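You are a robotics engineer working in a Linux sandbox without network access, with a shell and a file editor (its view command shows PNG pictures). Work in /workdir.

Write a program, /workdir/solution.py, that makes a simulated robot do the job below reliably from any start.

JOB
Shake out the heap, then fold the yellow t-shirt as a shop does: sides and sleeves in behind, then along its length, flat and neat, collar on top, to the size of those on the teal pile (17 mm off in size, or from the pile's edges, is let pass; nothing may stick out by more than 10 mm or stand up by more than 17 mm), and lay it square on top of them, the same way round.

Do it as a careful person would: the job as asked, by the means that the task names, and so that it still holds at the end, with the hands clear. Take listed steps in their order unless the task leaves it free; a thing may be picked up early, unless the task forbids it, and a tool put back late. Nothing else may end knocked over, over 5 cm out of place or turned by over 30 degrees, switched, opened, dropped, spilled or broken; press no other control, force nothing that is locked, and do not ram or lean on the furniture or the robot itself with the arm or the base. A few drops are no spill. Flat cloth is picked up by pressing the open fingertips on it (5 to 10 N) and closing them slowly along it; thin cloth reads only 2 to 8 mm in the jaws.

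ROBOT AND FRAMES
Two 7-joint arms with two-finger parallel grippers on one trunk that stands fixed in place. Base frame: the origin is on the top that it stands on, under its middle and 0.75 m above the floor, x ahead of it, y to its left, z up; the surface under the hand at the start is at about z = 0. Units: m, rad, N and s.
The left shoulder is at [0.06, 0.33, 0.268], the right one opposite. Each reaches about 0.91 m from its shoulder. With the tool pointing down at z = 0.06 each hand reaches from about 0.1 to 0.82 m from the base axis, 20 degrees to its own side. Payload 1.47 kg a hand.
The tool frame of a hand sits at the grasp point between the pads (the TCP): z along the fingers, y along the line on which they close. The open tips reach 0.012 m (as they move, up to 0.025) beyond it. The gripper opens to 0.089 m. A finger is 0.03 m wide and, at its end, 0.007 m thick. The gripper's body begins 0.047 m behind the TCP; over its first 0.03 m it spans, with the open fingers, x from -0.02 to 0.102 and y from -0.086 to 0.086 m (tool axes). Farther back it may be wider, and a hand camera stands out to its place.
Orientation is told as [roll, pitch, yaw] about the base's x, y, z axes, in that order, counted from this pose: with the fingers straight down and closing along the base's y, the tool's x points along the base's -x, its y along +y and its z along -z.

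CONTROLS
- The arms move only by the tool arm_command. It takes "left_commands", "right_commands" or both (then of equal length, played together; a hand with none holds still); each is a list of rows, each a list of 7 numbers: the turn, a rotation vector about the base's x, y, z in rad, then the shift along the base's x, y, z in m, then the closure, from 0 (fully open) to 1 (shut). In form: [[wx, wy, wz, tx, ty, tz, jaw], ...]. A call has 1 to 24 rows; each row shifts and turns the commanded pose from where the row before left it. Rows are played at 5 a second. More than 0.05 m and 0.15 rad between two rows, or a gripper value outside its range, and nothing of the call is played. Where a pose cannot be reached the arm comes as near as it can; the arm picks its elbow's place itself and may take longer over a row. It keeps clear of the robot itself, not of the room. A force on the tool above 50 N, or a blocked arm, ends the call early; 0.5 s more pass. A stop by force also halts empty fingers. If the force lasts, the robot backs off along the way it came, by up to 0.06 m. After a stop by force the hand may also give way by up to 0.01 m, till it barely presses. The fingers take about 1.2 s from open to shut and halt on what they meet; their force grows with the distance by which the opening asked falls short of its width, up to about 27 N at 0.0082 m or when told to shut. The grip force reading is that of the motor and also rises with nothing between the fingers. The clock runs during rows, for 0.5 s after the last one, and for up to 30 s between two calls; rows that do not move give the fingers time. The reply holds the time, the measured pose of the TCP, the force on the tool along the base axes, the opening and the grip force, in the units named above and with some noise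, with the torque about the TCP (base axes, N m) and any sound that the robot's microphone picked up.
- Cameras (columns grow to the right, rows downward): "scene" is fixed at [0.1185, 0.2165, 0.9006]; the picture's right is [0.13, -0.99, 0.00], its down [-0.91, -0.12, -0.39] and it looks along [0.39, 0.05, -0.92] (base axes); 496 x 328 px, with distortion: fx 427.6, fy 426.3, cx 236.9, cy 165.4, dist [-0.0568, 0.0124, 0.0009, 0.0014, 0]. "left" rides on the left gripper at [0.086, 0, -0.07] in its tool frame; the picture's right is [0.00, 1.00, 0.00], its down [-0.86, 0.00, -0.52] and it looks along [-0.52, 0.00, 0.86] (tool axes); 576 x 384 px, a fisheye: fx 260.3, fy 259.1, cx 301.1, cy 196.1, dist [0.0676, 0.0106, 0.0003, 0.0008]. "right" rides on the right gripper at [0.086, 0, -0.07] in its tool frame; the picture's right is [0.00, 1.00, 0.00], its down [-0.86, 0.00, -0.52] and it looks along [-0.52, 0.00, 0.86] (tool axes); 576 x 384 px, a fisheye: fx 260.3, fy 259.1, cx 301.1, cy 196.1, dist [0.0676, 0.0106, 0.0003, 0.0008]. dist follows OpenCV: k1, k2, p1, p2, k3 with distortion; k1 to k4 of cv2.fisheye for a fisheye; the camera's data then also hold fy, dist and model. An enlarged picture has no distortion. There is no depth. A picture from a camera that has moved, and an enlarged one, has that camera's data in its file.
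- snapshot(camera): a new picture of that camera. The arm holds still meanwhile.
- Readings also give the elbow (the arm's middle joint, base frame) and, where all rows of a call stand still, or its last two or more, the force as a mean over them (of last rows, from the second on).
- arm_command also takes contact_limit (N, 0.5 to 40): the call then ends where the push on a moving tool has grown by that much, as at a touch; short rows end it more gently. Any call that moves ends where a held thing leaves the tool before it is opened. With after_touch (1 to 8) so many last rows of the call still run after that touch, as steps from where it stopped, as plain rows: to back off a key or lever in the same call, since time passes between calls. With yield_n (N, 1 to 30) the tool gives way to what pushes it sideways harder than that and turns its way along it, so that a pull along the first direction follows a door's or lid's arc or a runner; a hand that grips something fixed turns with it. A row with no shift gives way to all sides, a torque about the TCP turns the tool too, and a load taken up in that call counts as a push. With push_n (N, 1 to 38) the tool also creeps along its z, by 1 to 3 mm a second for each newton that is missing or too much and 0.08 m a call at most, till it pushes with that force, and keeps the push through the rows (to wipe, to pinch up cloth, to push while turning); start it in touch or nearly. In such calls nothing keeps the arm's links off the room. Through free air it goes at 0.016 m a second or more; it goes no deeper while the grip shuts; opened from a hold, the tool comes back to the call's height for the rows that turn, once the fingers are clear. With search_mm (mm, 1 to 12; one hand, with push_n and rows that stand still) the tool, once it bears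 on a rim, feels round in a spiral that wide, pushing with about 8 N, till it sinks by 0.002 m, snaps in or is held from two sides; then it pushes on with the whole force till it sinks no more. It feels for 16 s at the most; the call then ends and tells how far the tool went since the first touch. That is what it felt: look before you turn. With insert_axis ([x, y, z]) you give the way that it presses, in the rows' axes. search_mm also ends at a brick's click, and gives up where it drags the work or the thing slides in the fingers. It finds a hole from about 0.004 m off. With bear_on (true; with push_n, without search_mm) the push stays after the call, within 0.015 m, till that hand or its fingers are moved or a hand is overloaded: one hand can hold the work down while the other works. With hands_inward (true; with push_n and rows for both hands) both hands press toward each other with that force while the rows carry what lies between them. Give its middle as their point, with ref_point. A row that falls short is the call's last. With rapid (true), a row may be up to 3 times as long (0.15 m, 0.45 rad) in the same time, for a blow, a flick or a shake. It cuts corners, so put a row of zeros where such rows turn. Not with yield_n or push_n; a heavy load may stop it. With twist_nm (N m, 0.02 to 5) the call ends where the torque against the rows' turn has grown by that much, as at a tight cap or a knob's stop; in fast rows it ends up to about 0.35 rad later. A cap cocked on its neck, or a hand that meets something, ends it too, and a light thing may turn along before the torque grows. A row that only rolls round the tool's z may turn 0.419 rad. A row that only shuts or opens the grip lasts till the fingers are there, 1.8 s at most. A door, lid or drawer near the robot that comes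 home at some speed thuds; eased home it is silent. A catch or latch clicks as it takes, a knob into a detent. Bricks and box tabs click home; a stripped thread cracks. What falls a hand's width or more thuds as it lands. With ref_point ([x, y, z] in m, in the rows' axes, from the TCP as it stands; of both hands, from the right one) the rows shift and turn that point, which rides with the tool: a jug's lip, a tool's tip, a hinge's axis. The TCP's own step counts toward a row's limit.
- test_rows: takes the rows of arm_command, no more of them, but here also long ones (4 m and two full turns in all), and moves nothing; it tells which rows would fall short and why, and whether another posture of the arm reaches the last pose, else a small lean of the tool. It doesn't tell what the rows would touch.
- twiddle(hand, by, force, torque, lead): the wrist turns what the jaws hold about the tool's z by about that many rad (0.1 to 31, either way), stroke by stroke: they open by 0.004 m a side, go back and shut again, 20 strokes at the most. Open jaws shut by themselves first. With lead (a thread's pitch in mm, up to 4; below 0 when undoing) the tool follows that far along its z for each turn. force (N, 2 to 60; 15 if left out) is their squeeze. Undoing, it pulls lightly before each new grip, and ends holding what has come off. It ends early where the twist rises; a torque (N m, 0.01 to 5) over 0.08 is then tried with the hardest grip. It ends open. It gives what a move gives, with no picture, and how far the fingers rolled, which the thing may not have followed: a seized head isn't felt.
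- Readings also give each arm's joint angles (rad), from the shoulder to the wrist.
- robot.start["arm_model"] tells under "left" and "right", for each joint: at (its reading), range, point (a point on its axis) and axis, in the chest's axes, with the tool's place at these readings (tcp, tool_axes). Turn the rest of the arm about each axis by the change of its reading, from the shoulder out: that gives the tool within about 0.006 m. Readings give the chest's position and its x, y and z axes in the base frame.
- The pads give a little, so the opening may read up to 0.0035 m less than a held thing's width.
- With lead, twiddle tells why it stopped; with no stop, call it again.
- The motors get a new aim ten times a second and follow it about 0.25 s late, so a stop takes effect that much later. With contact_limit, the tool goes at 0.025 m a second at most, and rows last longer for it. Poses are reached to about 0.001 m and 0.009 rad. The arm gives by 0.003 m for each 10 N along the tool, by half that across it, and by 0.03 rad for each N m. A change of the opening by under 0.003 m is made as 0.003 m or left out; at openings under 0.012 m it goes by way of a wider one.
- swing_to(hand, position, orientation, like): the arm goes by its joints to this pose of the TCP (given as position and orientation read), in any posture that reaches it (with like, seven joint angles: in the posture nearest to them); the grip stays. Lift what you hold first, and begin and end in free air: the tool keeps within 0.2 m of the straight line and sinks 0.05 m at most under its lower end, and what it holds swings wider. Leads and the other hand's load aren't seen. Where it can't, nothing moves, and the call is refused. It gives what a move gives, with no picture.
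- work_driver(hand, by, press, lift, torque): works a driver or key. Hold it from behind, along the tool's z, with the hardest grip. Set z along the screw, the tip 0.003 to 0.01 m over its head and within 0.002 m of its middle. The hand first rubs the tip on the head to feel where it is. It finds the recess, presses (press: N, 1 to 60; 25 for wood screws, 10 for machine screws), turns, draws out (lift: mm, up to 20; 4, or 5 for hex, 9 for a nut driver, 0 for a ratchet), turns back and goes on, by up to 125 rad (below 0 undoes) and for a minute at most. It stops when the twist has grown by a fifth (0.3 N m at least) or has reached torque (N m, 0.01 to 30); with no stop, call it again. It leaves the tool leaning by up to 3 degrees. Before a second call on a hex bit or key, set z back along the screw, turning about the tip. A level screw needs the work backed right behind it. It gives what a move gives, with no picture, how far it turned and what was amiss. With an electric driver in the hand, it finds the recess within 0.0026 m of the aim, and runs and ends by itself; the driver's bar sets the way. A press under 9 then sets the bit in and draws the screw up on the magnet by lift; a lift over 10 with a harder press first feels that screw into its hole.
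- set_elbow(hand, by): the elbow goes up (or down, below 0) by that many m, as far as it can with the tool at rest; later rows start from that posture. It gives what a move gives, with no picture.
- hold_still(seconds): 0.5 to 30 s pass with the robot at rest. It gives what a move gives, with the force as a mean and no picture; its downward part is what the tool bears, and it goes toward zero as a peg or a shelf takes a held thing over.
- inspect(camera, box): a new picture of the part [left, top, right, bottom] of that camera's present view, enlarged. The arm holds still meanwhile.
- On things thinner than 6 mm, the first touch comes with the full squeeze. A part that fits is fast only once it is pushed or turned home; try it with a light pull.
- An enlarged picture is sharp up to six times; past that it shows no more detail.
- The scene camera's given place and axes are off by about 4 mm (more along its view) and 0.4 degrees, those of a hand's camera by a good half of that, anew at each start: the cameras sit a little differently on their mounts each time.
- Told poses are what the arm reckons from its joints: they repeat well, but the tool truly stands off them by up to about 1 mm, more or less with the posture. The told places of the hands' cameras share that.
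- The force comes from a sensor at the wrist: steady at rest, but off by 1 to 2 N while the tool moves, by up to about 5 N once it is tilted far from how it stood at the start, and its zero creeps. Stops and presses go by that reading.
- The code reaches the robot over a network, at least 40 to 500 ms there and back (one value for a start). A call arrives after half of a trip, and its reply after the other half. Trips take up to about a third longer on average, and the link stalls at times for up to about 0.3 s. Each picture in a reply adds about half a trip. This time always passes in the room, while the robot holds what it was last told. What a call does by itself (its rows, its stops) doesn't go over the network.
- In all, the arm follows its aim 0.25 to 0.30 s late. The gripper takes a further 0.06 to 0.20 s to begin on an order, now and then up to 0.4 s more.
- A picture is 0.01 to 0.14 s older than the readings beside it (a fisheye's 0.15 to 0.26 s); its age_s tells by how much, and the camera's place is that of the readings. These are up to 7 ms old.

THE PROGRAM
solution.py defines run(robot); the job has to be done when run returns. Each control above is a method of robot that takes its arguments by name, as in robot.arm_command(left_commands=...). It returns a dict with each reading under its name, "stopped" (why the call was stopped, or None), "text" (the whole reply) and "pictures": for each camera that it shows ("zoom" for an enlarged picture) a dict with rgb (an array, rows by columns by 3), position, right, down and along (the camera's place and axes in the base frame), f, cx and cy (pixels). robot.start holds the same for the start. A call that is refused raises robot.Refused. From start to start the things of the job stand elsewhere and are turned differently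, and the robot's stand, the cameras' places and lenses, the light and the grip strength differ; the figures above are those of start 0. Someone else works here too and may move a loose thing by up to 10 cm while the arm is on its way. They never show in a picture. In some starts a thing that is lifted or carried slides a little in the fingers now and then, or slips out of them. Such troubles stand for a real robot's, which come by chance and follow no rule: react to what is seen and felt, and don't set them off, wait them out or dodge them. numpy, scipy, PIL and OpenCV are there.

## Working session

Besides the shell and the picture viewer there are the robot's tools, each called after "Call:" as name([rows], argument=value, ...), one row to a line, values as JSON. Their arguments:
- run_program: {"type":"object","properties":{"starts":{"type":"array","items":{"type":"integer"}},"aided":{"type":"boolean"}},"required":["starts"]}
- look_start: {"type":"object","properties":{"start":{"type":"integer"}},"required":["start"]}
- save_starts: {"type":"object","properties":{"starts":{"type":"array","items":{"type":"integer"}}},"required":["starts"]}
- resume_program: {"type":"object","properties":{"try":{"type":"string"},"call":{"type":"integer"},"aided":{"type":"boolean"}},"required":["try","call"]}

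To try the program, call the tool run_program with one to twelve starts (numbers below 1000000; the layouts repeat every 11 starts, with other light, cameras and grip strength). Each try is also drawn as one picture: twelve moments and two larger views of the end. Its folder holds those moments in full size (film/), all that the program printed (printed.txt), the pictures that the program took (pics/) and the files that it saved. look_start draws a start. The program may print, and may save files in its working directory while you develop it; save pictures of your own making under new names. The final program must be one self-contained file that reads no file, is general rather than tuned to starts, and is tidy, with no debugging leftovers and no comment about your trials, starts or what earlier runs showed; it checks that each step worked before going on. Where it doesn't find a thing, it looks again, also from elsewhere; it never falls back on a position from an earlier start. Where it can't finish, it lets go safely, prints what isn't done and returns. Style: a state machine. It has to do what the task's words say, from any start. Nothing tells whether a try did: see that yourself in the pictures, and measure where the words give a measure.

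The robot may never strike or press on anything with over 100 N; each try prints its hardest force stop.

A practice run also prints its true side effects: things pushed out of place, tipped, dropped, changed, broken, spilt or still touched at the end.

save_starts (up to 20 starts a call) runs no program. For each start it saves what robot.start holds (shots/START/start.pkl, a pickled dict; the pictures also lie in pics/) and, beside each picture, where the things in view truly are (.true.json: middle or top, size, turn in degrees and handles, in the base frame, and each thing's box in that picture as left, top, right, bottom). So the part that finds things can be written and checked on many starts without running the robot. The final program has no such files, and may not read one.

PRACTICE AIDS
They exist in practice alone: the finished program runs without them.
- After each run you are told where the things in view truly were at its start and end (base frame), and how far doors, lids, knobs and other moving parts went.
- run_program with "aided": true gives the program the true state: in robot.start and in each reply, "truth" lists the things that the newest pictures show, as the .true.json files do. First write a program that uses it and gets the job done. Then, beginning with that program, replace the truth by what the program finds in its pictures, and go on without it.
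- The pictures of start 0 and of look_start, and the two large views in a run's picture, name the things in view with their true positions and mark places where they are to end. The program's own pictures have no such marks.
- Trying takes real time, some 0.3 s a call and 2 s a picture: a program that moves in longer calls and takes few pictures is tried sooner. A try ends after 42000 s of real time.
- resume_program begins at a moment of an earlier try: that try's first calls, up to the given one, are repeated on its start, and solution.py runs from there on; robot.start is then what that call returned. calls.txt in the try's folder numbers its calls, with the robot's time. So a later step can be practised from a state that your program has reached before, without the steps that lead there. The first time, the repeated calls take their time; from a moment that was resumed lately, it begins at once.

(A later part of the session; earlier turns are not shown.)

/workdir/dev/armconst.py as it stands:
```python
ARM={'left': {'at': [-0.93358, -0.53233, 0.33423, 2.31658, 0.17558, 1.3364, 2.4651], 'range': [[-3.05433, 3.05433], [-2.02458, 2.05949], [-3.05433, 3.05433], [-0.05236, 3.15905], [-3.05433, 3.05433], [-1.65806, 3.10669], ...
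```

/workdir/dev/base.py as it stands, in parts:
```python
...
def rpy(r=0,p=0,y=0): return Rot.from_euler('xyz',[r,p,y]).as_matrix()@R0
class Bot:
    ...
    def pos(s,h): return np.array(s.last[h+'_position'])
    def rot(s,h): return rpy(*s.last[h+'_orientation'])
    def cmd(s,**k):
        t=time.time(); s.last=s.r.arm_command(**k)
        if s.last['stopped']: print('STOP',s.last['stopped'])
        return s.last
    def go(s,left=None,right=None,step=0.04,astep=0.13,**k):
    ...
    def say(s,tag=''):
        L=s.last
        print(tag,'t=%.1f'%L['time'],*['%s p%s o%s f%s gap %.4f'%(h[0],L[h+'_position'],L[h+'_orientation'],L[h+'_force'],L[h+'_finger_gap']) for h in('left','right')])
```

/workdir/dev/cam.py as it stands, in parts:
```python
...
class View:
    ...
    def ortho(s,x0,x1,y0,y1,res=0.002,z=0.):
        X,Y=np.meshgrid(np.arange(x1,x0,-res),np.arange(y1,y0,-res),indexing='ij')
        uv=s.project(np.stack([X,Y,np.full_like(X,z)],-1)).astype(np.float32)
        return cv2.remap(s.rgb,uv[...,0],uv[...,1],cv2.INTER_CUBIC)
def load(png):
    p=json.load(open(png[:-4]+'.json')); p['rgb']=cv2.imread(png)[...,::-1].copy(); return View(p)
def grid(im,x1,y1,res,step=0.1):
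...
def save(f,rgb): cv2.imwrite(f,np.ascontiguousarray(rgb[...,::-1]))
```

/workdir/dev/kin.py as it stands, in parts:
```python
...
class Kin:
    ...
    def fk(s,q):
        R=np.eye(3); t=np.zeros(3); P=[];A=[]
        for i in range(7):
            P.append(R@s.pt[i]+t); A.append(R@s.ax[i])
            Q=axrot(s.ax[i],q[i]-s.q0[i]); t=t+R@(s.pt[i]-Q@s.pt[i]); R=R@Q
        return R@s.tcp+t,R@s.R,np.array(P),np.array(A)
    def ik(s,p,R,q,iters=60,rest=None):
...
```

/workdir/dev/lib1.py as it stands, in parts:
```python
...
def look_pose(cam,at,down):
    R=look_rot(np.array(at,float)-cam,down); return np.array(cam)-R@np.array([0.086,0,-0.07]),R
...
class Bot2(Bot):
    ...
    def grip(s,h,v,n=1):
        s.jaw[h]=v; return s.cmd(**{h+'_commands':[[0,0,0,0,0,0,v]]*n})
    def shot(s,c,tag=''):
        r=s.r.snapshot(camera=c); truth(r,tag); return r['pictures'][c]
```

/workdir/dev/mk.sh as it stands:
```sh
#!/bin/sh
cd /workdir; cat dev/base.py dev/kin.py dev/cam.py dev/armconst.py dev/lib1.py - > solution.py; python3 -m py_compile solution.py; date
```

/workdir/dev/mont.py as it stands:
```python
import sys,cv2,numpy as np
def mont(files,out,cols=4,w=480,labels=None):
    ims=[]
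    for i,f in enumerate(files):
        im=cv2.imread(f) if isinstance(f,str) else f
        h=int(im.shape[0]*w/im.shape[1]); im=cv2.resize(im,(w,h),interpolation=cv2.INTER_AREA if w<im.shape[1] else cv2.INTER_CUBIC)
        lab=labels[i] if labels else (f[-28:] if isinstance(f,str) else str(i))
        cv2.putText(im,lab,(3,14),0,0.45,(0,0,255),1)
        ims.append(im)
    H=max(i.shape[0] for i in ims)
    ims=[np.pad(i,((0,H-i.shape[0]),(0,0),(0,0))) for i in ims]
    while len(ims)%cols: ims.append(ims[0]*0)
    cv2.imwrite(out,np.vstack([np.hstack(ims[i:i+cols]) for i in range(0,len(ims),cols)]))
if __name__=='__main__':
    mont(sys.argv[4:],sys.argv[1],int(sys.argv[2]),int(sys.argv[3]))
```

```bash
cd /workdir; cat > dev/env.py <<'E'
import sys; sys.path.insert(0,'/workdir/dev')
for f in ['base','kin','cam','armconst','lib1']: exec(open(f'/workdir/dev/{f}.py').read())
np.set_printoptions(precision=3,suppress=True,linewidth=170)
K={h:Kin(ARM[h],np.array([0,0,0.268])) for h in('left','right')}
def follow(h,q,p,R,n=25):
    p0,Ra,_,_=K[h].fk(q); w=Rot.from_matrix(R@Ra.T).as_rotvec(); worst=0
    for i in range(1,n+1):
        q,e=K[h].ik(p0+(np.array(p)-p0)*i/n,Rot.from_rotvec(w*i/n).as_matrix()@Ra,q); worst=max(worst,e)
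    return q,worst
E
python3 - <<'E'
exec(open('/workdir/dev/env.py').read())
q=K['right'].q0
q,e=follow('right',q,[0.3,-0.35,0.3],rpy(0,0,-1.2)); print(q,e)
for cam in ([0.38,-0.2,0.35],[0.4,-0.25,0.35]):
  for down in ([1,0,0],[-1,0,0],[0,0,-1],[0,0,1]):
    p,R=look_pose(cam,[0.3,0.28,0.35],down); q2,e=follow('right',q,p,R); print(cam,down,p,R[:,2],q2,round(e,3),K['right'].fk(q2)[2][3:5].ravel())
q=K['left'].q0
for p,R in [([0.40,0.29,0.2],rpy(0,0.3,0)),([0.45,0.30,0.04],rpy()),([0.36,0.30,0.25],rpy()),([0.30,0.28,0.60],rpy(0,-0.9,0))]:
    q,e=follow('left',q,p,R); print(q,round(e,3),K['left'].fk(q)[2][3:5].ravel())
E
```

```text
[ 0.085 -0.848 -0.111  2.507 -0.083  1.48  -1.923] 1.562547500554906e-06
[0.38, -0.2, 0.35] [1, 0, 0] [ 0.4   -0.091  0.35 ] [-0.649  0.761 -0.   ] [ 2.07  -1.512 -1.416  2.021  0.092  1.318 -3.024] 0.0 [ 0.245 -0.562  0.293  0.503 -0.328  0.341]
[0.38, -0.2, 0.35] [-1, 0, 0] [ 0.326 -0.103  0.35 ] [ 0.367  0.93  -0.   ] [ 0.026 -1.065  0.123  3.062  1.868  1.198 -0.46 ] 0.0 [-0.171 -0.33   0.455  0.172 -0.308  0.384]
[0.38, -0.2, 0.35] [0, 0, -1] [ 0.363 -0.097  0.312] [-0.141  0.845  0.515] [ 0.548  0.299 -0.608  2.543  1.652  2.304 -2.719] 0.0 [ 0.184 -0.289  0.535  0.373 -0.346  0.245]
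[0.38, -0.2, 0.35] [0, 0, 1] [ 0.363 -0.097  0.388] [-0.141  0.845 -0.515] [ 2.424 -1.995 -0.607  2.329 -1.144  1.627 -3.024] 0.076 [ 0.294 -0.495  0.187  0.361 -0.325  0.487]
[0.4, -0.25, 0.35] [1, 0, 0] [ 0.418 -0.141  0.35 ] [-0.665  0.747  0.   ] [ 2.031 -1.51  -1.425  1.913  0.097  1.486 -3.024] 0.0 [ 0.236 -0.569  0.293  0.525 -0.375  0.341]
[0.4, -0.25, 0.35] [-1, 0, 0] [ 0.344 -0.154  0.35 ] [0.347 0.938 0.   ] [-0.113 -0.894 -0.097  2.986  1.597  1.377 -0.532] 0.0 [-0.135 -0.313  0.492  0.197 -0.363  0.389]
[0.4, -0.25, 0.35] [0, 0, -1] [ 0.381 -0.148  0.312] [-0.159  0.842  0.515] [ 0.409  0.376 -0.623  2.441  1.53   2.405 -2.705] 0.0 [ 0.207 -0.3    0.525  0.395 -0.396  0.244]
[0.4, -0.25, 0.35] [0, 0, 1] [ 0.381 -0.148  0.388] [-0.159  0.842 -0.515] [ 2.576 -1.995 -0.361  2.269 -1.154  1.868 -3.024] 0.095 [ 0.312 -0.468  0.192  0.349 -0.361  0.525]
[-0.972 -0.29   0.997  2.248  0.238  1.368  3.024] 0.0 [0.065 0.259 0.557 0.401 0.281 0.458]
[-1.895 -0.291  2.026  2.514  0.511  0.556  2.845] 0.0 [0.139 0.244 0.542 0.377 0.278 0.287]
[-0.773 -0.812  0.676  2.49   0.482  1.366  2.767] 0.0 [-0.049  0.178  0.499  0.289  0.272  0.497]
[-0.665 -1.205  0.161  2.072  0.571  1.431  2.772] 0.0 [-0.136  0.166  0.421  0.063  0.253  0.698]
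```

```bash
cd /workdir; dev/mk.sh <<'E'
def run(robot):
    b=Bot2(robot); t0=time.time()
    b.go(left=([0.40,0.29,0.2],rpy(0,0.3,-0.4)),right=([0.33,-0.35,0.3],rpy(0,0,-1.2))); b.say()
    b.shot('left'); r=robot.inspect(camera='left',box=[180,60,420,260]); print({k:v for k,v in r['pictures']['zoom'].items() if k!='rgb'},r['pictures']['zoom']['rgb'].shape)
    b.go(left=([0.45,0.30,0.15],rpy(0,0,-0.6)))
    b.go(left=([0.45,0.30,0.04],None),step=0.025); b.say('down')
    b.grip('left',1.); b.say('shut'); print(time.time()-t0)
    b.shot('left')
    b.go(left=([0.36,0.30,0.25],None)); b.say('up'); print(time.time()-t0)
    p,R=look_pose([0.38,-0.2,0.35],[0.3,0.28,0.35],[-1,0,0])
    b.go(left=([0.30,0.28,0.60],rpy(0,-0.9,-0.6)),right=(p,R)); b.say('high'); print(time.time()-t0)
    b.shot('right','hang'); b.shot('scene'); b.shot('left')
    print(time.time()-t0)
E
```

```text
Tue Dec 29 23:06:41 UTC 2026
```

Call:
run_program(starts=[0], aided=true)

```text
start 0: the program ran to its end; ended at 18 s after 12 calls; force stops 0; side effects: child tee is still touched; picture: runs/004_start0/film.png
truly, at the start (base frame, m): yellow t-shirt middle [0.442, 0.291, 0.032], its own corners (two of the hem, then the upper outer ends) [[0.461, 0.368, 0.001], [0.447, 0.297, 0.001], [0.333, 0.273, 0.001], [0.532, 0.321, 0.001]], the middle of its top edge [0.396, 0.218, 0.005], 21% lying open; folded teal t-shirt middle [0.214, 0.06, 0.031], turned -91.0 degrees; folded teal t-shirt middle [0.218, 0.058, 0.01], turned -91.0 degrees
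truly, at the end (base frame, m): yellow t-shirt middle [0.327, 0.26, 0.552], its own corners (two of the hem, then the upper outer ends) [[0.346, 0.257, 0.502], [0.33, 0.263, 0.559], [0.295, 0.246, 0.457], [0.39, 0.246, 0.456]], the middle of its top edge [0.366, 0.212, 0.496], 12% lying open; letter m tile middle [0.575, 0.29, 0.626], turned -90.0 degrees; letter e tile middle [0.575, 0.241, 0.626], turned -90.0 degrees; letter a tile middle [0.575, 0.339, 0.626], turned -90.0 degrees; letter v tile middle [0.575, 0.192, 0.626], turned -90.0 degrees; letter e tile middle [0.575, 0.388, 0.626], turned -90.0 degrees; letter tray middle [0.625, 0.29, 0.614], turned -90.0 degrees; letter h tile middle [0.625, 0.241, 0.626], turned 90.0 degrees; letter t tile middle [0.625, 0.192, 0.626], turned -90.0 degrees; black thumb nut middle [0.557, -0.18, 0.628], turned -90.0 degrees; folded teal t-shirt middle [0.214, 0.06, 0.031], turned -91.0 degrees; folded teal t-shirt middle [0.218, 0.058, 0.01], turned -91.0 degrees; black thumb nut middle [0.557, -0.26, 0.628], turned -90.0 degrees; stamp parts board middle [0.625, -0.22, 0.615], turned -90.0 degrees; cookie stamp block middle [0.625, 0.02, 0.632], turned -90.0 degrees
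 t=2.7 l p[0.401, 0.2891, 0.2004] o[0.0, 0.297, -0.401] f[0.4, -0.1, -0.1] gap 0.0888 r p[0.3287, -0.3509, 0.2994] o[0.0, 0.0, -1.197] f[0.0, 0.2, 0.3] gap 0.0888
 TRUTH {'centre': [0.442, 0.291, 0.032], 'top_z': 0.111, 'own_corners': [[0.461, 0.368, 0.001], [0.447, 0.297, 0.001], [0.333, 0.273, 0.001], [0.532, 0.321, 0.001]], 'lies_open': 0.21, 'neck': [0.396, 0.218, 0.005]}
{'position': array([0.3441, 0.3126, 0.2931]), 'right': array([3.903e-01, 9.207e-01, 6.000e-04]), 'down': array([ 0.8937, -0.3791,  0.2401]), 'along': array([ 0.2213, -0.0931, -0.9707]), 'f': 543.7, 'cx': 290.9, 'cy': 379.7, 'age_s': 0.234} (576, 576, 3)
down t=6.4 l p[0.4509, 0.2993, 0.0402] o[-0.002, 0.003, -0.597] f[-0.4, 0.0, 2.6] gap 0.0888 r p[0.3293, -0.3504, 0.2994] o[0.003, 0.002, -1.197] f[-0.1, -0.1, 0.0] gap 0.0888
shut t=10.2 l p[0.4521, 0.2982, 0.0439] o[0.004, -0.002, -0.604] f[-1.2, -1.8, 10.9] gap 0.0156 r p[0.3293, -0.3504, 0.2994] o[0.003, 0.002, -1.197] f[-0.3, -0.1, 0.3] gap 0.0888
213.39557266235352
 TRUTH {'centre': [0.447, 0.297, 0.017], 'top_z': 0.063, 'own_corners': [[0.462, 0.363, 0.002], [0.445, 0.301, 0.001], [0.339, 0.283, 0.001], [0.533, 0.323, 0.001]], 'lies_open': 0.19, 'neck': [0.397, 0.228, 0.006]}
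up t=12.4 l p[0.3572, 0.3018, 0.2458] o[0.0, 0.003, -0.602] f[0.2, 0.0, -0.5] gap 0.0148 r p[0.3294, -0.3503, 0.2994] o[0.001, 0.002, -1.197] f[-0.2, 0.0, 0.1] gap 0.0888
308.13381338119507
high t=17.1 l p[0.2995, 0.2795, 0.6001] o[-0.002, -0.899, -0.597] f[-1.1, 0.5, -2.3] gap 0.0148 r p[0.3257, -0.1041, 0.3495] o[-1.573, -0.009, 2.768] f[0.4, -0.1, -0.1] gap 0.0888
474.2354562282562
hang TRUTH {'centre': [0.327, 0.26, 0.552], 'top_z': 0.651, 'own_corners': [[0.346, 0.257, 0.502], [0.33, 0.263, 0.559], [0.295, 0.246, 0.457], [0.391, 0.247, 0.456]], 'lies_open': 0.12, 'neck': [0.367, 0.213, 0.496]}
 TRUTH {'centre': [0.327, 0.26, 0.552], 'top_z': 0.651, 'own_corners': [[0.346, 0.256, 0.502], [0.33, 0.263, 0.559], [0.295, 0.246, 0.457], [0.39, 0.246, 0.456]], 'lies_open': 0.11, 'neck': [0.366, 0.212, 0.496]}
 TRUTH {'centre': [0.327, 0.26, 0.552], 'top_z': 0.651, 'own_corners': [[0.346, 0.257, 0.502], [0.33, 0.263, 0.559], [0.295, 0.246, 0.457], [0.391, 0.246, 0.456]], 'lies_open': 0.12, 'neck': [0.366, 0.212, 0.496]}
507.6676869392395
```

```bash
cd /workdir; cat > dev/pics.sh <<'E'
#!/bin/sh
# pics.sh [cols] [width] [run] : montage of the pictures of a run
cd /workdir; R=${3:-$(ls -d runs/* | tail -1)}; echo $R
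python3 dev/mont.py view/a.png ${1:-3} ${2:-576} $(ls $R/pics/*.png | grep -v /000_)
E
chmod +x dev/pics.sh; dev/pics.sh
```

```text
runs/004_start0
```

View /workdir/view/a.png

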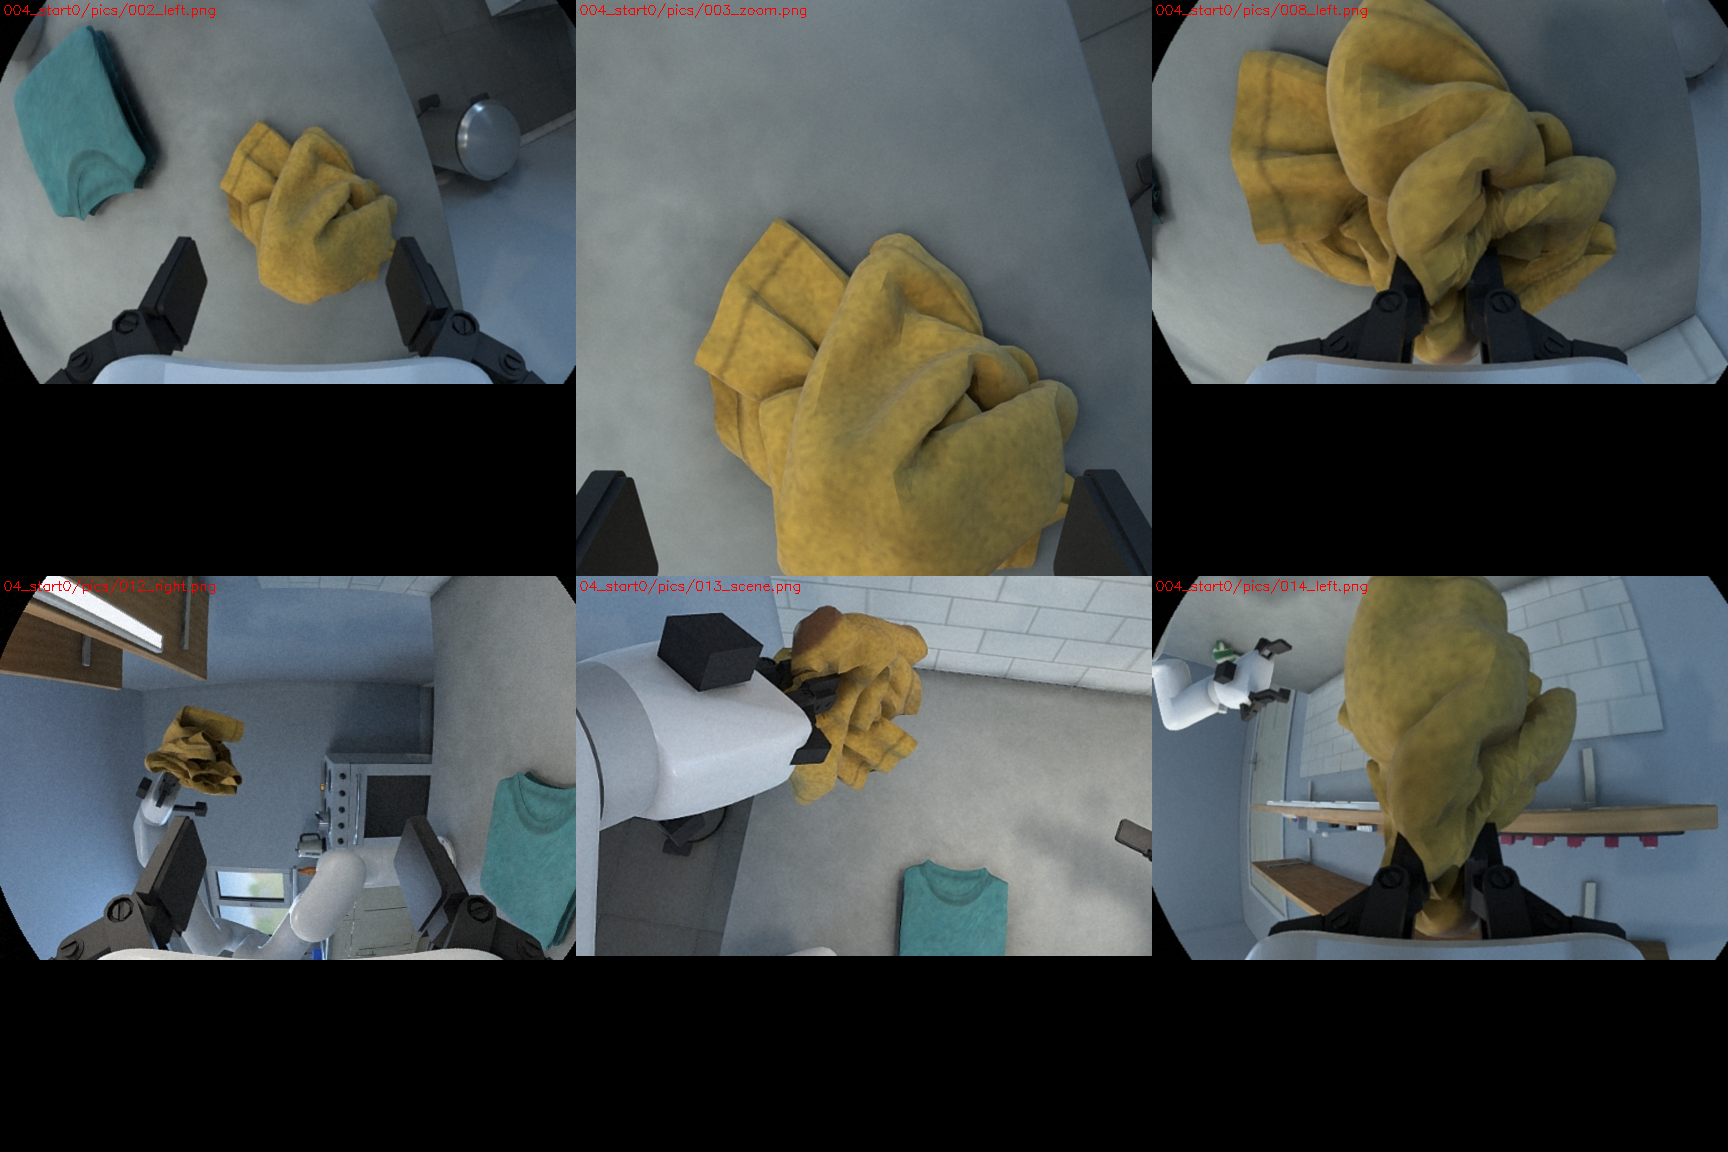

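```bash
cd /workdir; cat >> dev/lib1.py <<'E'
T0=time.time()
def stamp(b,tag): b.say('[%s %4.0fs] %s'%(time.strftime('%H:%M:%S'),time.time()-T0,tag))
def rows(b,h,pts,step=0.045,astep=0.14):
    """pts: list of (p,R,jaw[,n])"""
    p,R,j=b.pos(h),b.rot(h),b.jaw[h]; out=[]
    for t in pts:
        p2=p if t[0] is None else np.array(t[0],float); R2=R if t[1] is None else t[1]; j2=j if t[2] is None else t[2]
        w=Rot.from_matrix(R2@R.T).as_rotvec(); d=p2-p
        n=t[3] if len(t)>3 else max(1,int(np.ceil(np.linalg.norm(d)/step)),int(np.ceil(np.linalg.norm(w)/astep)))
        for i in range(n): out.append([*map(float,w/n),*map(float,d/n),float(j+(j2-j)*(i+1)/n)])
        p,R,j=p2,R2,j2
    b.jaw[h]=j
    return out
E
python3 -c "
import pickle
for i in range(20):
    d=pickle.load(open(f'/workdir/shots/{i}/start.pkl','rb')); print(i,d['left_position'],d['right_position'],d['pictures']['scene']['position'])
" | head -13
dev/mk.sh <<'E'
def run(robot):
    b=Bot2(robot); A=abs(robot.start['pictures']['scene']['position'][0]-0.1185)<0.01
    stamp(b,'start')
    pr,Rr=look_pose([0.38,-0.2,0.35],[0.3,0.28,0.35],[-1,0,0])
    if A:
        b.go(left=([0.352,0.258,0.06],rpy(0,0,-0.9),0.45),right=([0.33,-0.35,0.3],rpy(0,0,-1.2))); stamp(b,'above')
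        b.go(right=(pr,Rr)); b.shot('left')
        b.go(left=([0.352,0.258,0.034],None)); stamp(b,'near')
        r=b.cmd(left_commands=rows(b,'left',[(None,None,None,3),(None,None,1.,8),(None,None,None,2)]),push_n=7); stamp(b,'pinch'); print(r['text'][-400:])
        b.shot('left','pinched')
    else:
        b.go(left=([0.46,0.31,0.16],rpy(0,0,-0.9),0.3),right=([0.33,-0.35,0.3],rpy(0,0,-1.2))); stamp(b,'above')
        b.go(right=(pr,Rr)); b.shot('left')
        b.cmd(left_commands=rows(b,'left',[([0.46,0.31,0.10],None,None,3),(None,None,1.,5),(None,None,None,2)])); stamp(b,'pinch')
        b.shot('left','pinched')
    b.cmd(left_commands=rows(b,'left',[([0.34,0.28,0.3],None,None),([0.30,0.28,0.70],rpy(0,-1.1,-0.6),None)])); stamp(b,'high')
    b.shot('right','hang')
    z=lambda d:[0,0,0,0,0,d,1.]
    b.cmd(left_commands=[z(-0.1),z(0),z(0.1),z(0),z(-0.1),z(0),z(0.1),z(0)],rapid=True); stamp(b,'shaken')
    b.shot('right','shaken'); robot.inspect(camera='right',box=[100,40,460,300]); b.shot('scene')
    stamp(b,'end')
E
```

```text
0 [0.3505, 0.4932, 0.2934] [0.4625, -0.0001, 0.3096] [0.1185 0.2165 0.9006]
1 [0.4157, 0.487, 0.2769] [0.3901, 0.0325, 0.3163] [0.1404 0.1018 0.8494]
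2 [0.3742, 0.4045, 0.3288] [0.3865, 0.0618, 0.3236] [0.286  0.2484 0.8729]
3 [0.3468, 0.4429, 0.3423] [0.4623, 0.0213, 0.3602] [0.487  0.259  0.9246]
4 [0.3546, 0.46, 0.3719] [0.4619, 0.0288, 0.3483] [0.1182 0.2352 0.8807]
5 [0.379, 0.5167, 0.3238] [0.4624, 0.0033, 0.2657] [0.4951 0.4746 0.8955]
6 [0.3435, 0.4812, 0.3349] [0.3912, 0.0068, 0.3] [0.4067 0.331  0.9166]
7 [0.3231, 0.4735, 0.372] [0.4627, -0.0002, 0.2953] [0.4369 0.2756 0.9488]
8 [0.3927, 0.4073, 0.2711] [0.4551, 0.0852, 0.2798] [0.2789 0.2603 0.8682]
9 [0.371, 0.5222, 0.3367] [0.391, 0.023, 0.3631] [0.1699 0.1637 0.9136]
10 [0.4078, 0.5288, 0.2646] [0.4623, 0.0174, 0.3087] [0.2349 0.1664 0.9209]
11 [0.3218, 0.4257, 0.3655] [0.4617, 0.0325, 0.3288] [0.2746 0.12   0.8975]
12 [0.3915, 0.4903, 0.3441] [0.4594, 0.0546, 0.2623] [0.3082 0.0873 0.8865]
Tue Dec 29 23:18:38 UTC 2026
```

Call:
run_program(starts=[0,11], aided=true)

```text
start 0: the program ran to its end; ended at 26 s after 12 calls; force stops 0; side effects: none; picture: runs/005_start0/film.png
truly, at the start (base frame, m): yellow t-shirt middle [0.442, 0.291, 0.032], its own corners (two of the hem, then the upper outer ends) [[0.461, 0.368, 0.001], [0.447, 0.297, 0.001], [0.333, 0.273, 0.001], [0.532, 0.321, 0.001]], the middle of its top edge [0.396, 0.218, 0.005], 21% lying open; folded teal t-shirt middle [0.214, 0.06, 0.031], turned -91.0 degrees; folded teal t-shirt middle [0.218, 0.058, 0.01], turned -91.0 degrees
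truly, at the end (base frame, m): yellow t-shirt middle [0.309, 0.282, 0.026], its own corners (two of the hem, then the upper outer ends) [[0.298, 0.294, 0.001], [0.297, 0.235, 0.013], [0.24, 0.35, 0.001], [0.374, 0.215, 0.001]], the middle of its top edge [0.249, 0.27, 0.002], 20% lying open; folded teal t-shirt middle [0.214, 0.06, 0.031], turned -91.0 degrees; folded teal t-shirt middle [0.218, 0.058, 0.01], turned -91.0 degrees
, 'own_corners': [[0.461, 0.368, 0.001], [0.447, 0.297, 0.001], [0.333, 0.273, 0.001], [0.532, 0.321, 0.001]], 'lies_open': 0.2, 'neck': [0.395, 0.218, 0.005]}
[23:22:01  167s] near t=8.8 l p[0.3518, 0.2583, 0.0341] o[0.0, 0.002, -0.897] f[-0.4, 0.0, 0.4] gap 0.0488 r p[0.3253, -0.1023, 0.3494] o[-1.569, 0.003, 2.767] f[0.4, -0.3, 0.1] gap 0.0888
[23:27:14  479s] pinch t=18.3 l p[0.3541, 0.2581, 0.029] o[0.003, -0.004, -0.901] f[0.5, 1.0, 6.2] gap 0.0072 r p[0.3254, -0.1023, 0.3494] o[-1.569, 0.003, 2.768] f[0.3, -0.3, 0.0] gap 0.0888
orce: [0.3, -0.31, 0.01]
right_torque: [-0.01, 0.09, 0.08]
right_finger_gap: 0.0888
right_grasp_force: 0.1
right_joint angles: [0.054, -1.061, 0.108, 3.06, 1.866, 1.175, -0.471]
right_elbow: [-0.1701, -0.3371, 0.4568]
left joints allow a turn about the tool's z of: [5.411, -1.396]
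chest position: [0.0001, 0.0001, 0.2679]
chest axes: [[1.0, 0.0, 0.0001], [0.0, 1.0, 0.0001], [-0.0001, -0.0001, 1.0]]
pinched TRUTH {'centre': [0.432, 0.284, 0.027], 'top_z': 0.096, 'own_corners': [[0.457, 0.368, 0.002], [0.439, 0.292, 0.001], [0.334, 0.273, 0.001], [0.532, 0.321, 0.001]], 'lies_open': 0.2, 'neck': [0.39, 0.21, 0.004]}
[23:29:10  595s] high t=22.5 l p[0.2985, 0.2801, 0.6973] o[-0.015, -1.094, -0.588] f[-0.8, 0.7, -3.2] gap 0.0068 r p[0.3254, -0.1023, 0.3494] o[-1.569, 0.003, 2.768] f[0.5, 0.0, 0.0] gap 0.0888
hang TRUTH {'centre': [0.329, 0.26, 0.472], 'top_z': 0.708, 'own_corners': [[0.29, 0.288, 0.265], [0.284, 0.245, 0.421], [0.309, 0.263, 0.66], [0.363, 0.216, 0.268]], 'lies_open': 0.1, 'neck': [0.278, 0.281, 0.472]}
STOP stopped in row 8 (left hand): the held thing left the tool; the commanded pose is now the measured one
[23:30:18  663s] shaken t=25.0 l p[0.298, 0.2801, 0.6975] o[-0.005, -1.094, -0.599] f[-0.9, 0.4, -2.2] gap 0.0000 r p[0.3254, -0.1023, 0.3494] o[-1.569, 0.003, 2.767] f[0.4, -0.4, -0.1] gap 0.0888
shaken TRUTH {'centre': [0.31, 0.282, 0.026], 'top_z': 0.074, 'own_corners': [[0.298, 0.294, 0.001], [0.297, 0.235, 0.013], [0.24, 0.35, 0.001], [0.374, 0.215, 0.001]], 'lies_open': 0.2, 'neck': [0.249, 0.27, 0.002]}
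 TRUTH {'centre': [0.309, 0.282, 0.026], 'top_z': 0.075, 'own_corners': [[0.298, 0.294, 0.001], [0.297, 0.235, 0.013], [0.24, 0.35, 0.001], [0.374, 0.215, 0.001]], 'lies_open': 0.2, 'neck': [0.249, 0.27, 0.002]}
[23:30:42  688s] end t=25.0 l p[0.298, 0.2801, 0.6975] o[-0.005, -1.094, -0.599] f[-0.9, 0.4, -2.2] gap 0.0000 r p[0.3254, -0.1023, 0.3494] o[-1.569, 0.003, 2.767] f[0.4, -0.4, -0.1] gap 0.0888

start 11: the program ran to its end; ended at 35 s after 11 calls; force stops 0; side effects: child tee is still touched; picture: runs/005_start11/film.png
truly, at the start (base frame, m): yellow t-shirt middle [0.442, 0.292, 0.032], its own corners (two of the hem, then the upper outer ends) [[0.461, 0.369, 0.001], [0.447, 0.297, 0.001], [0.333, 0.274, 0.001], [0.532, 0.321, 0.001]], the middle of its top edge [0.395, 0.218, 0.005], 21% lying open; letter v tile middle [0.575, 0.192, 0.626], turned -90.0 degrees; folded teal t-shirt middle [0.214, 0.06, 0.031], turned -91.0 degrees; folded teal t-shirt middle [0.218, 0.058, 0.01], turned -91.0 degrees; letter tray middle [0.625, 0.29, 0.614], turned -90.0 degrees
truly, at the end (base frame, m): yellow t-shirt middle [0.341, 0.258, 0.593], its own corners (two of the hem, then the upper outer ends) [[0.309, 0.252, 0.501], [0.329, 0.245, 0.51], [0.404, 0.21, 0.486], [0.331, 0.307, 0.47]], the middle of its top edge [0.384, 0.252, 0.528], 13% lying open; letter v tile middle [0.575, 0.192, 0.626], turned -90.0 degrees; letter tray middle [0.625, 0.29, 0.614], turned -90.0 degrees; folded teal t-shirt middle [0.214, 0.06, 0.031], turned -91.0 degrees; folded teal t-shirt middle [0.218, 0.058, 0.01], turned -91.0 degrees
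[23:19:15    0s] start t=0.0 l p[0.3218, 0.4257, 0.3655] o[0.0, 0.0, 0.0] f[0.0, 0.0, 0.0] gap 0.0889 r p[0.4617, 0.0325, 0.3288] o[0.0, 0.0, 0.0] f[0.0, 0.0, 0.0] gap 0.0889
[23:19:23    9s] above t=3.1 l p[0.4606, 0.3096, 0.1601] o[0.002, 0.0, -0.9] f[-0.2, 0.0, 0.1] gap 0.0619 r p[0.3293, -0.3506, 0.3002] o[0.0, 0.0, -1.205] f[0.1, 0.0, -0.6] gap 0.0889
 TRUTH {'centre': [0.442, 0.292, 0.032], 'top_z': 0.111, 'own_corners': [[0.461, 0.369, 0.001], [0.447, 0.297, 0.001], [0.333, 0.274, 0.001], [0.532, 0.321, 0.001]], 'lies_open': 0.21, 'neck': [0.395, 0.218, 0.005]}
[23:26:49  455s] pinch t=27.1 l p[0.4602, 0.3097, 0.0998] o[0.0, 0.0, -0.899] f[-0.1, -0.1, 0.0] gap 0.0044 r p[0.3261, -0.1021, 0.3502] o[-1.567, 0.004, 2.768] f[1.4, -0.5, 0.6] gap 0.0889
pinched TRUTH {'centre': [0.443, 0.293, 0.031], 'top_z': 0.105, 'own_corners': [[0.461, 0.369, 0.001], [0.447, 0.297, 0.001], [0.333, 0.274, 0.001], [0.532, 0.321, 0.001]], 'lies_open': 0.21, 'neck': [0.395, 0.218, 0.005]}
[23:28:54  580s] high t=31.8 l p[0.3012, 0.281, 0.6991] o[0.0, -1.1, -0.6] f[-0.1, 0.2, -0.1] gap 0.0044 r p[0.3261, -0.1021, 0.3502] o[-1.567, 0.004, 2.768] f[1.2, -0.3, 0.7] gap 0.0889
hang TRUTH {'centre': [0.344, 0.255, 0.595], 'top_z': 0.729, 'own_corners': [[0.319, 0.243, 0.512], [0.342, 0.252, 0.516], [0.408, 0.194, 0.493], [0.33, 0.31, 0.472]], 'lies_open': 0.14, 'neck': [0.4, 0.245, 0.536]}
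[23:30:07  652s] shaken t=34.4 l p[0.301, 0.2812, 0.6996] o[0.002, -1.101, -0.602] f[-0.2, 0.0, -0.3] gap 0.0044 r p[0.3262, -0.1021, 0.3502] o[-1.567, 0.004, 2.768] f[1.4, -0.2, 0.6] gap 0.0889
shaken TRUTH {'centre': [0.342, 0.258, 0.593], 'top_z': 0.729, 'own_corners': [[0.311, 0.251, 0.501], [0.332, 0.244, 0.51], [0.408, 0.208, 0.488], [0.333, 0.308, 0.471]], 'lies_open': 0.14, 'neck': [0.386, 0.252, 0.529]}
 TRUTH {'centre': [0.341, 0.257, 0.593], 'top_z': 0.729, 'own_corners': [[0.31, 0.251, 0.501], [0.33, 0.244, 0.51], [0.405, 0.207, 0.487], [0.333, 0.305, 0.47]], 'lies_open': 0.13, 'neck': [0.385, 0.251, 0.528]}
[23:30:33  679s] end t=34.4 l p[0.301, 0.2812, 0.6996] o[0.002, -1.101, -0.602] f[-0.2, 0.0, -0.3] gap 0.0044 r p[0.3262, -0.1021, 0.3502] o[-1.567, 0.004, 2.768] f[1.4, -0.2, 0.6] gap 0.0889
```

```bash
cd /workdir; ls runs; python3 dev/mont.py view/a.png 4 480 $(ls runs/005*/pics/*.png runs/006*/pics/*.png | grep -v /000_)
```

```text
002_start1
003_start0
004_start0
005_start0
005_start11ls: cannot access 'runs/006*/pics/*.png': No such file or directory
```

View /workdir/view/a.png

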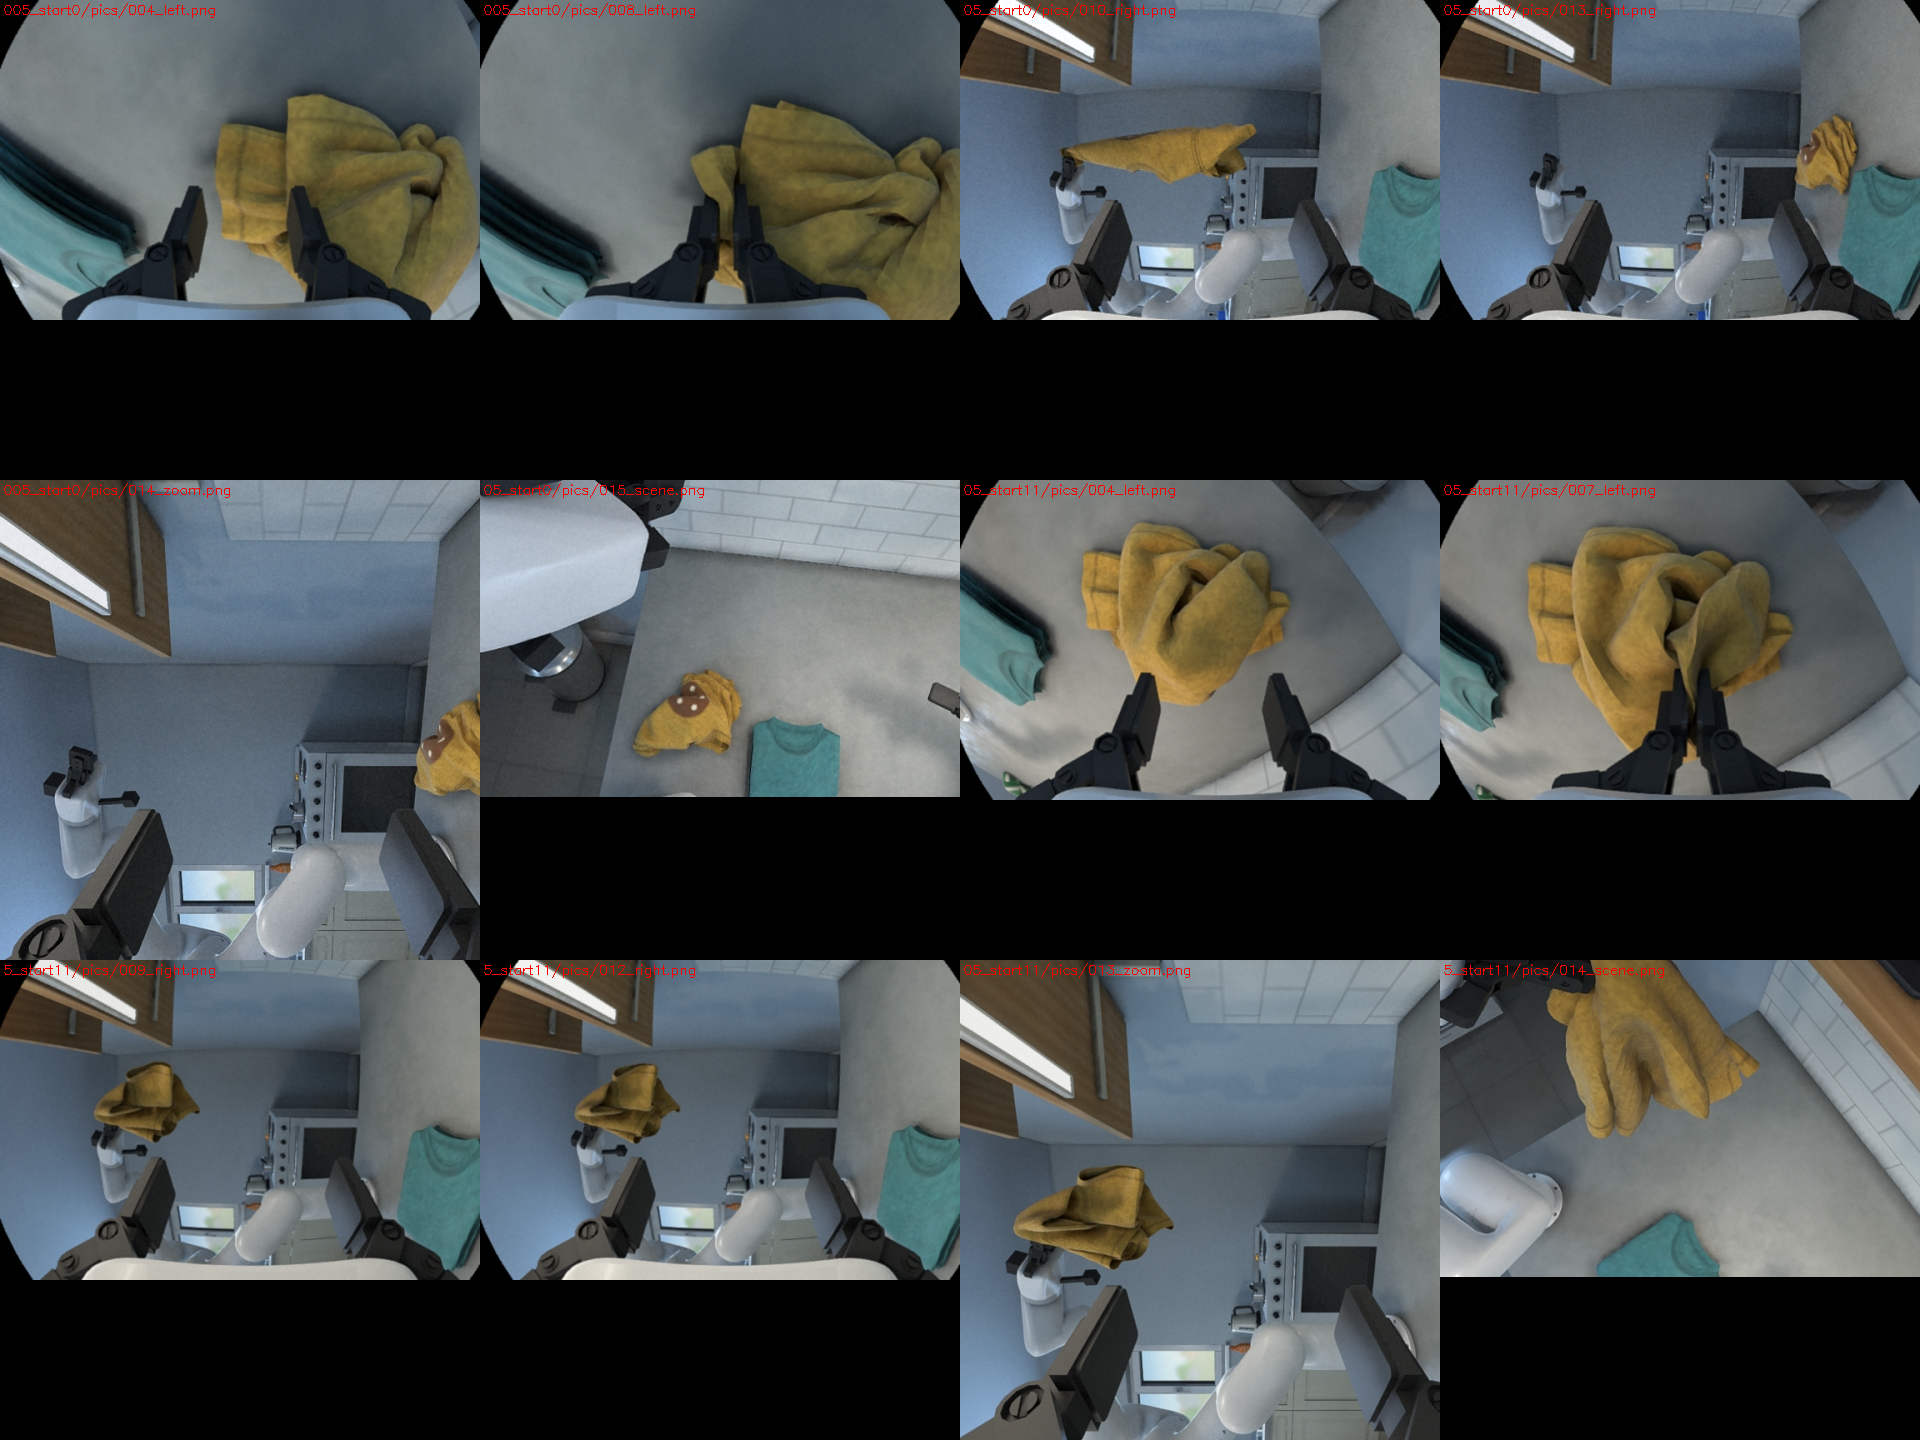

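View /workdir/view/a.png

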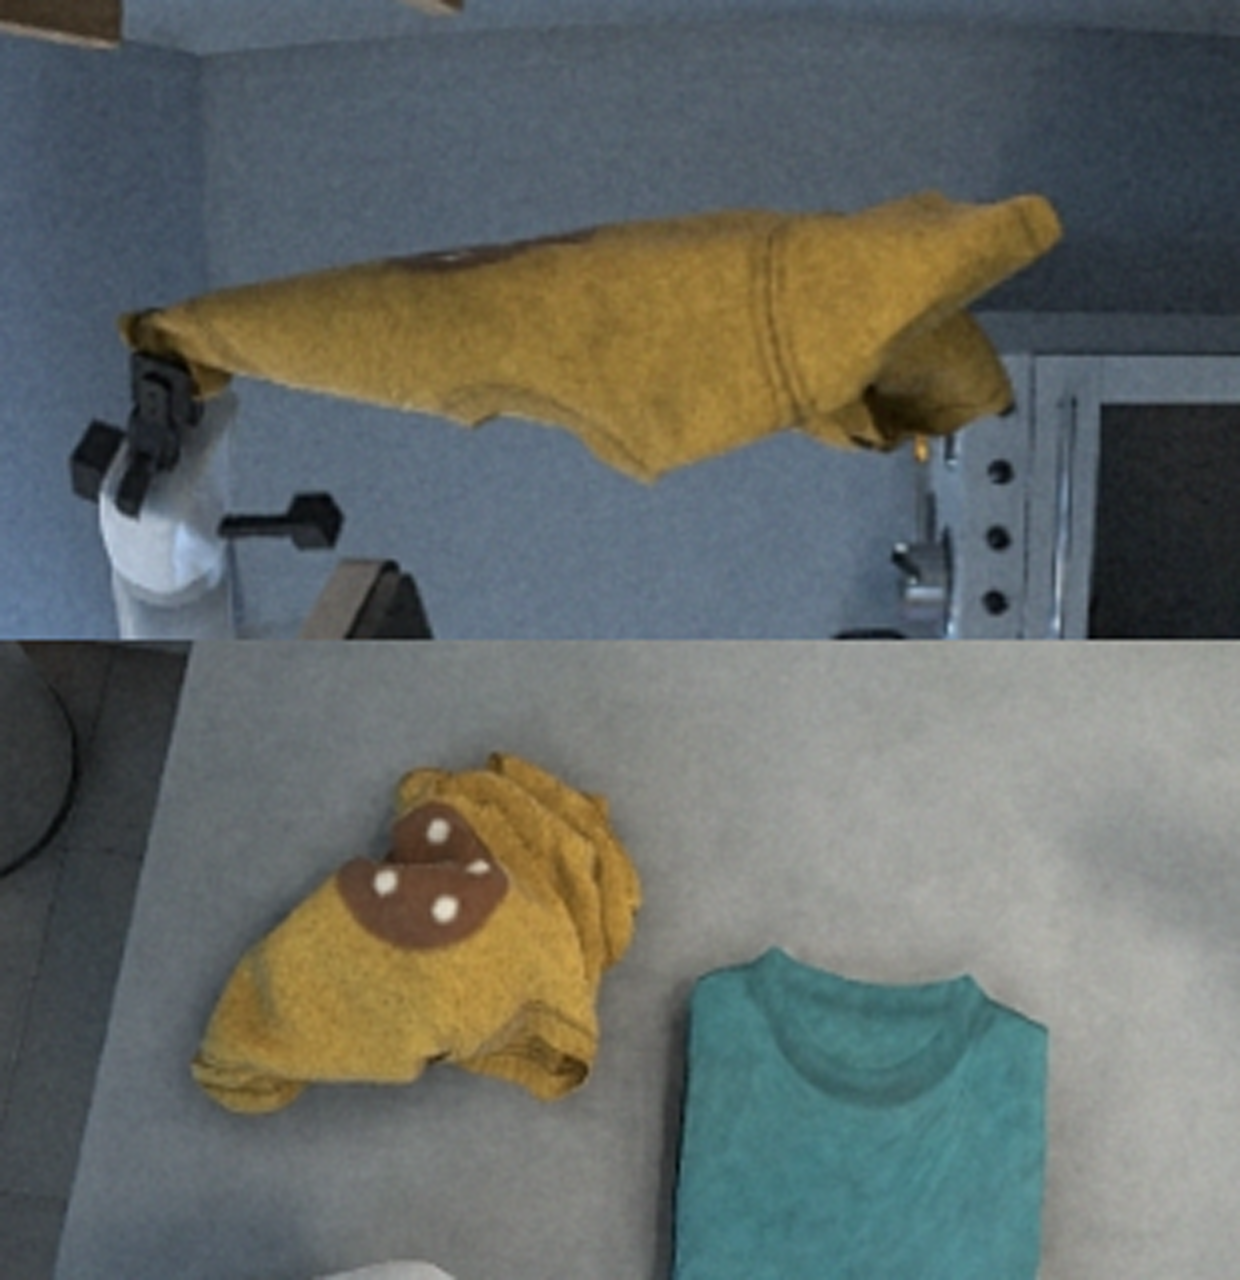

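```bash
cd /workdir; python3 - <<'E'
exec(open('/workdir/dev/env.py').read())
ims=[]
for f in ['runs/004_start0/pics/003_zoom.png','runs/005_start11/pics/004_left.png','shots/0/pics/000_right.png']:
    v=load(f); im=grid(v.ortho(0.28,0.6,0.16,0.44,0.0005,z=0.006),0.6,0.44,0.0005,0.05)
    for i,c in enumerate([[0.461, 0.368], [0.447, 0.297], [0.333, 0.273], [0.532, 0.321],[0.396, 0.218]]):
        cv2.putText(im,str(i),(int((0.44-c[1])/0.0005)-5,int((0.6-c[0])/0.0005)+5),0,0.6,(0,0,255),2)
    ims.append(im)
save('view/a.png',np.hstack(ims))
E
```

```text
(no output)
```

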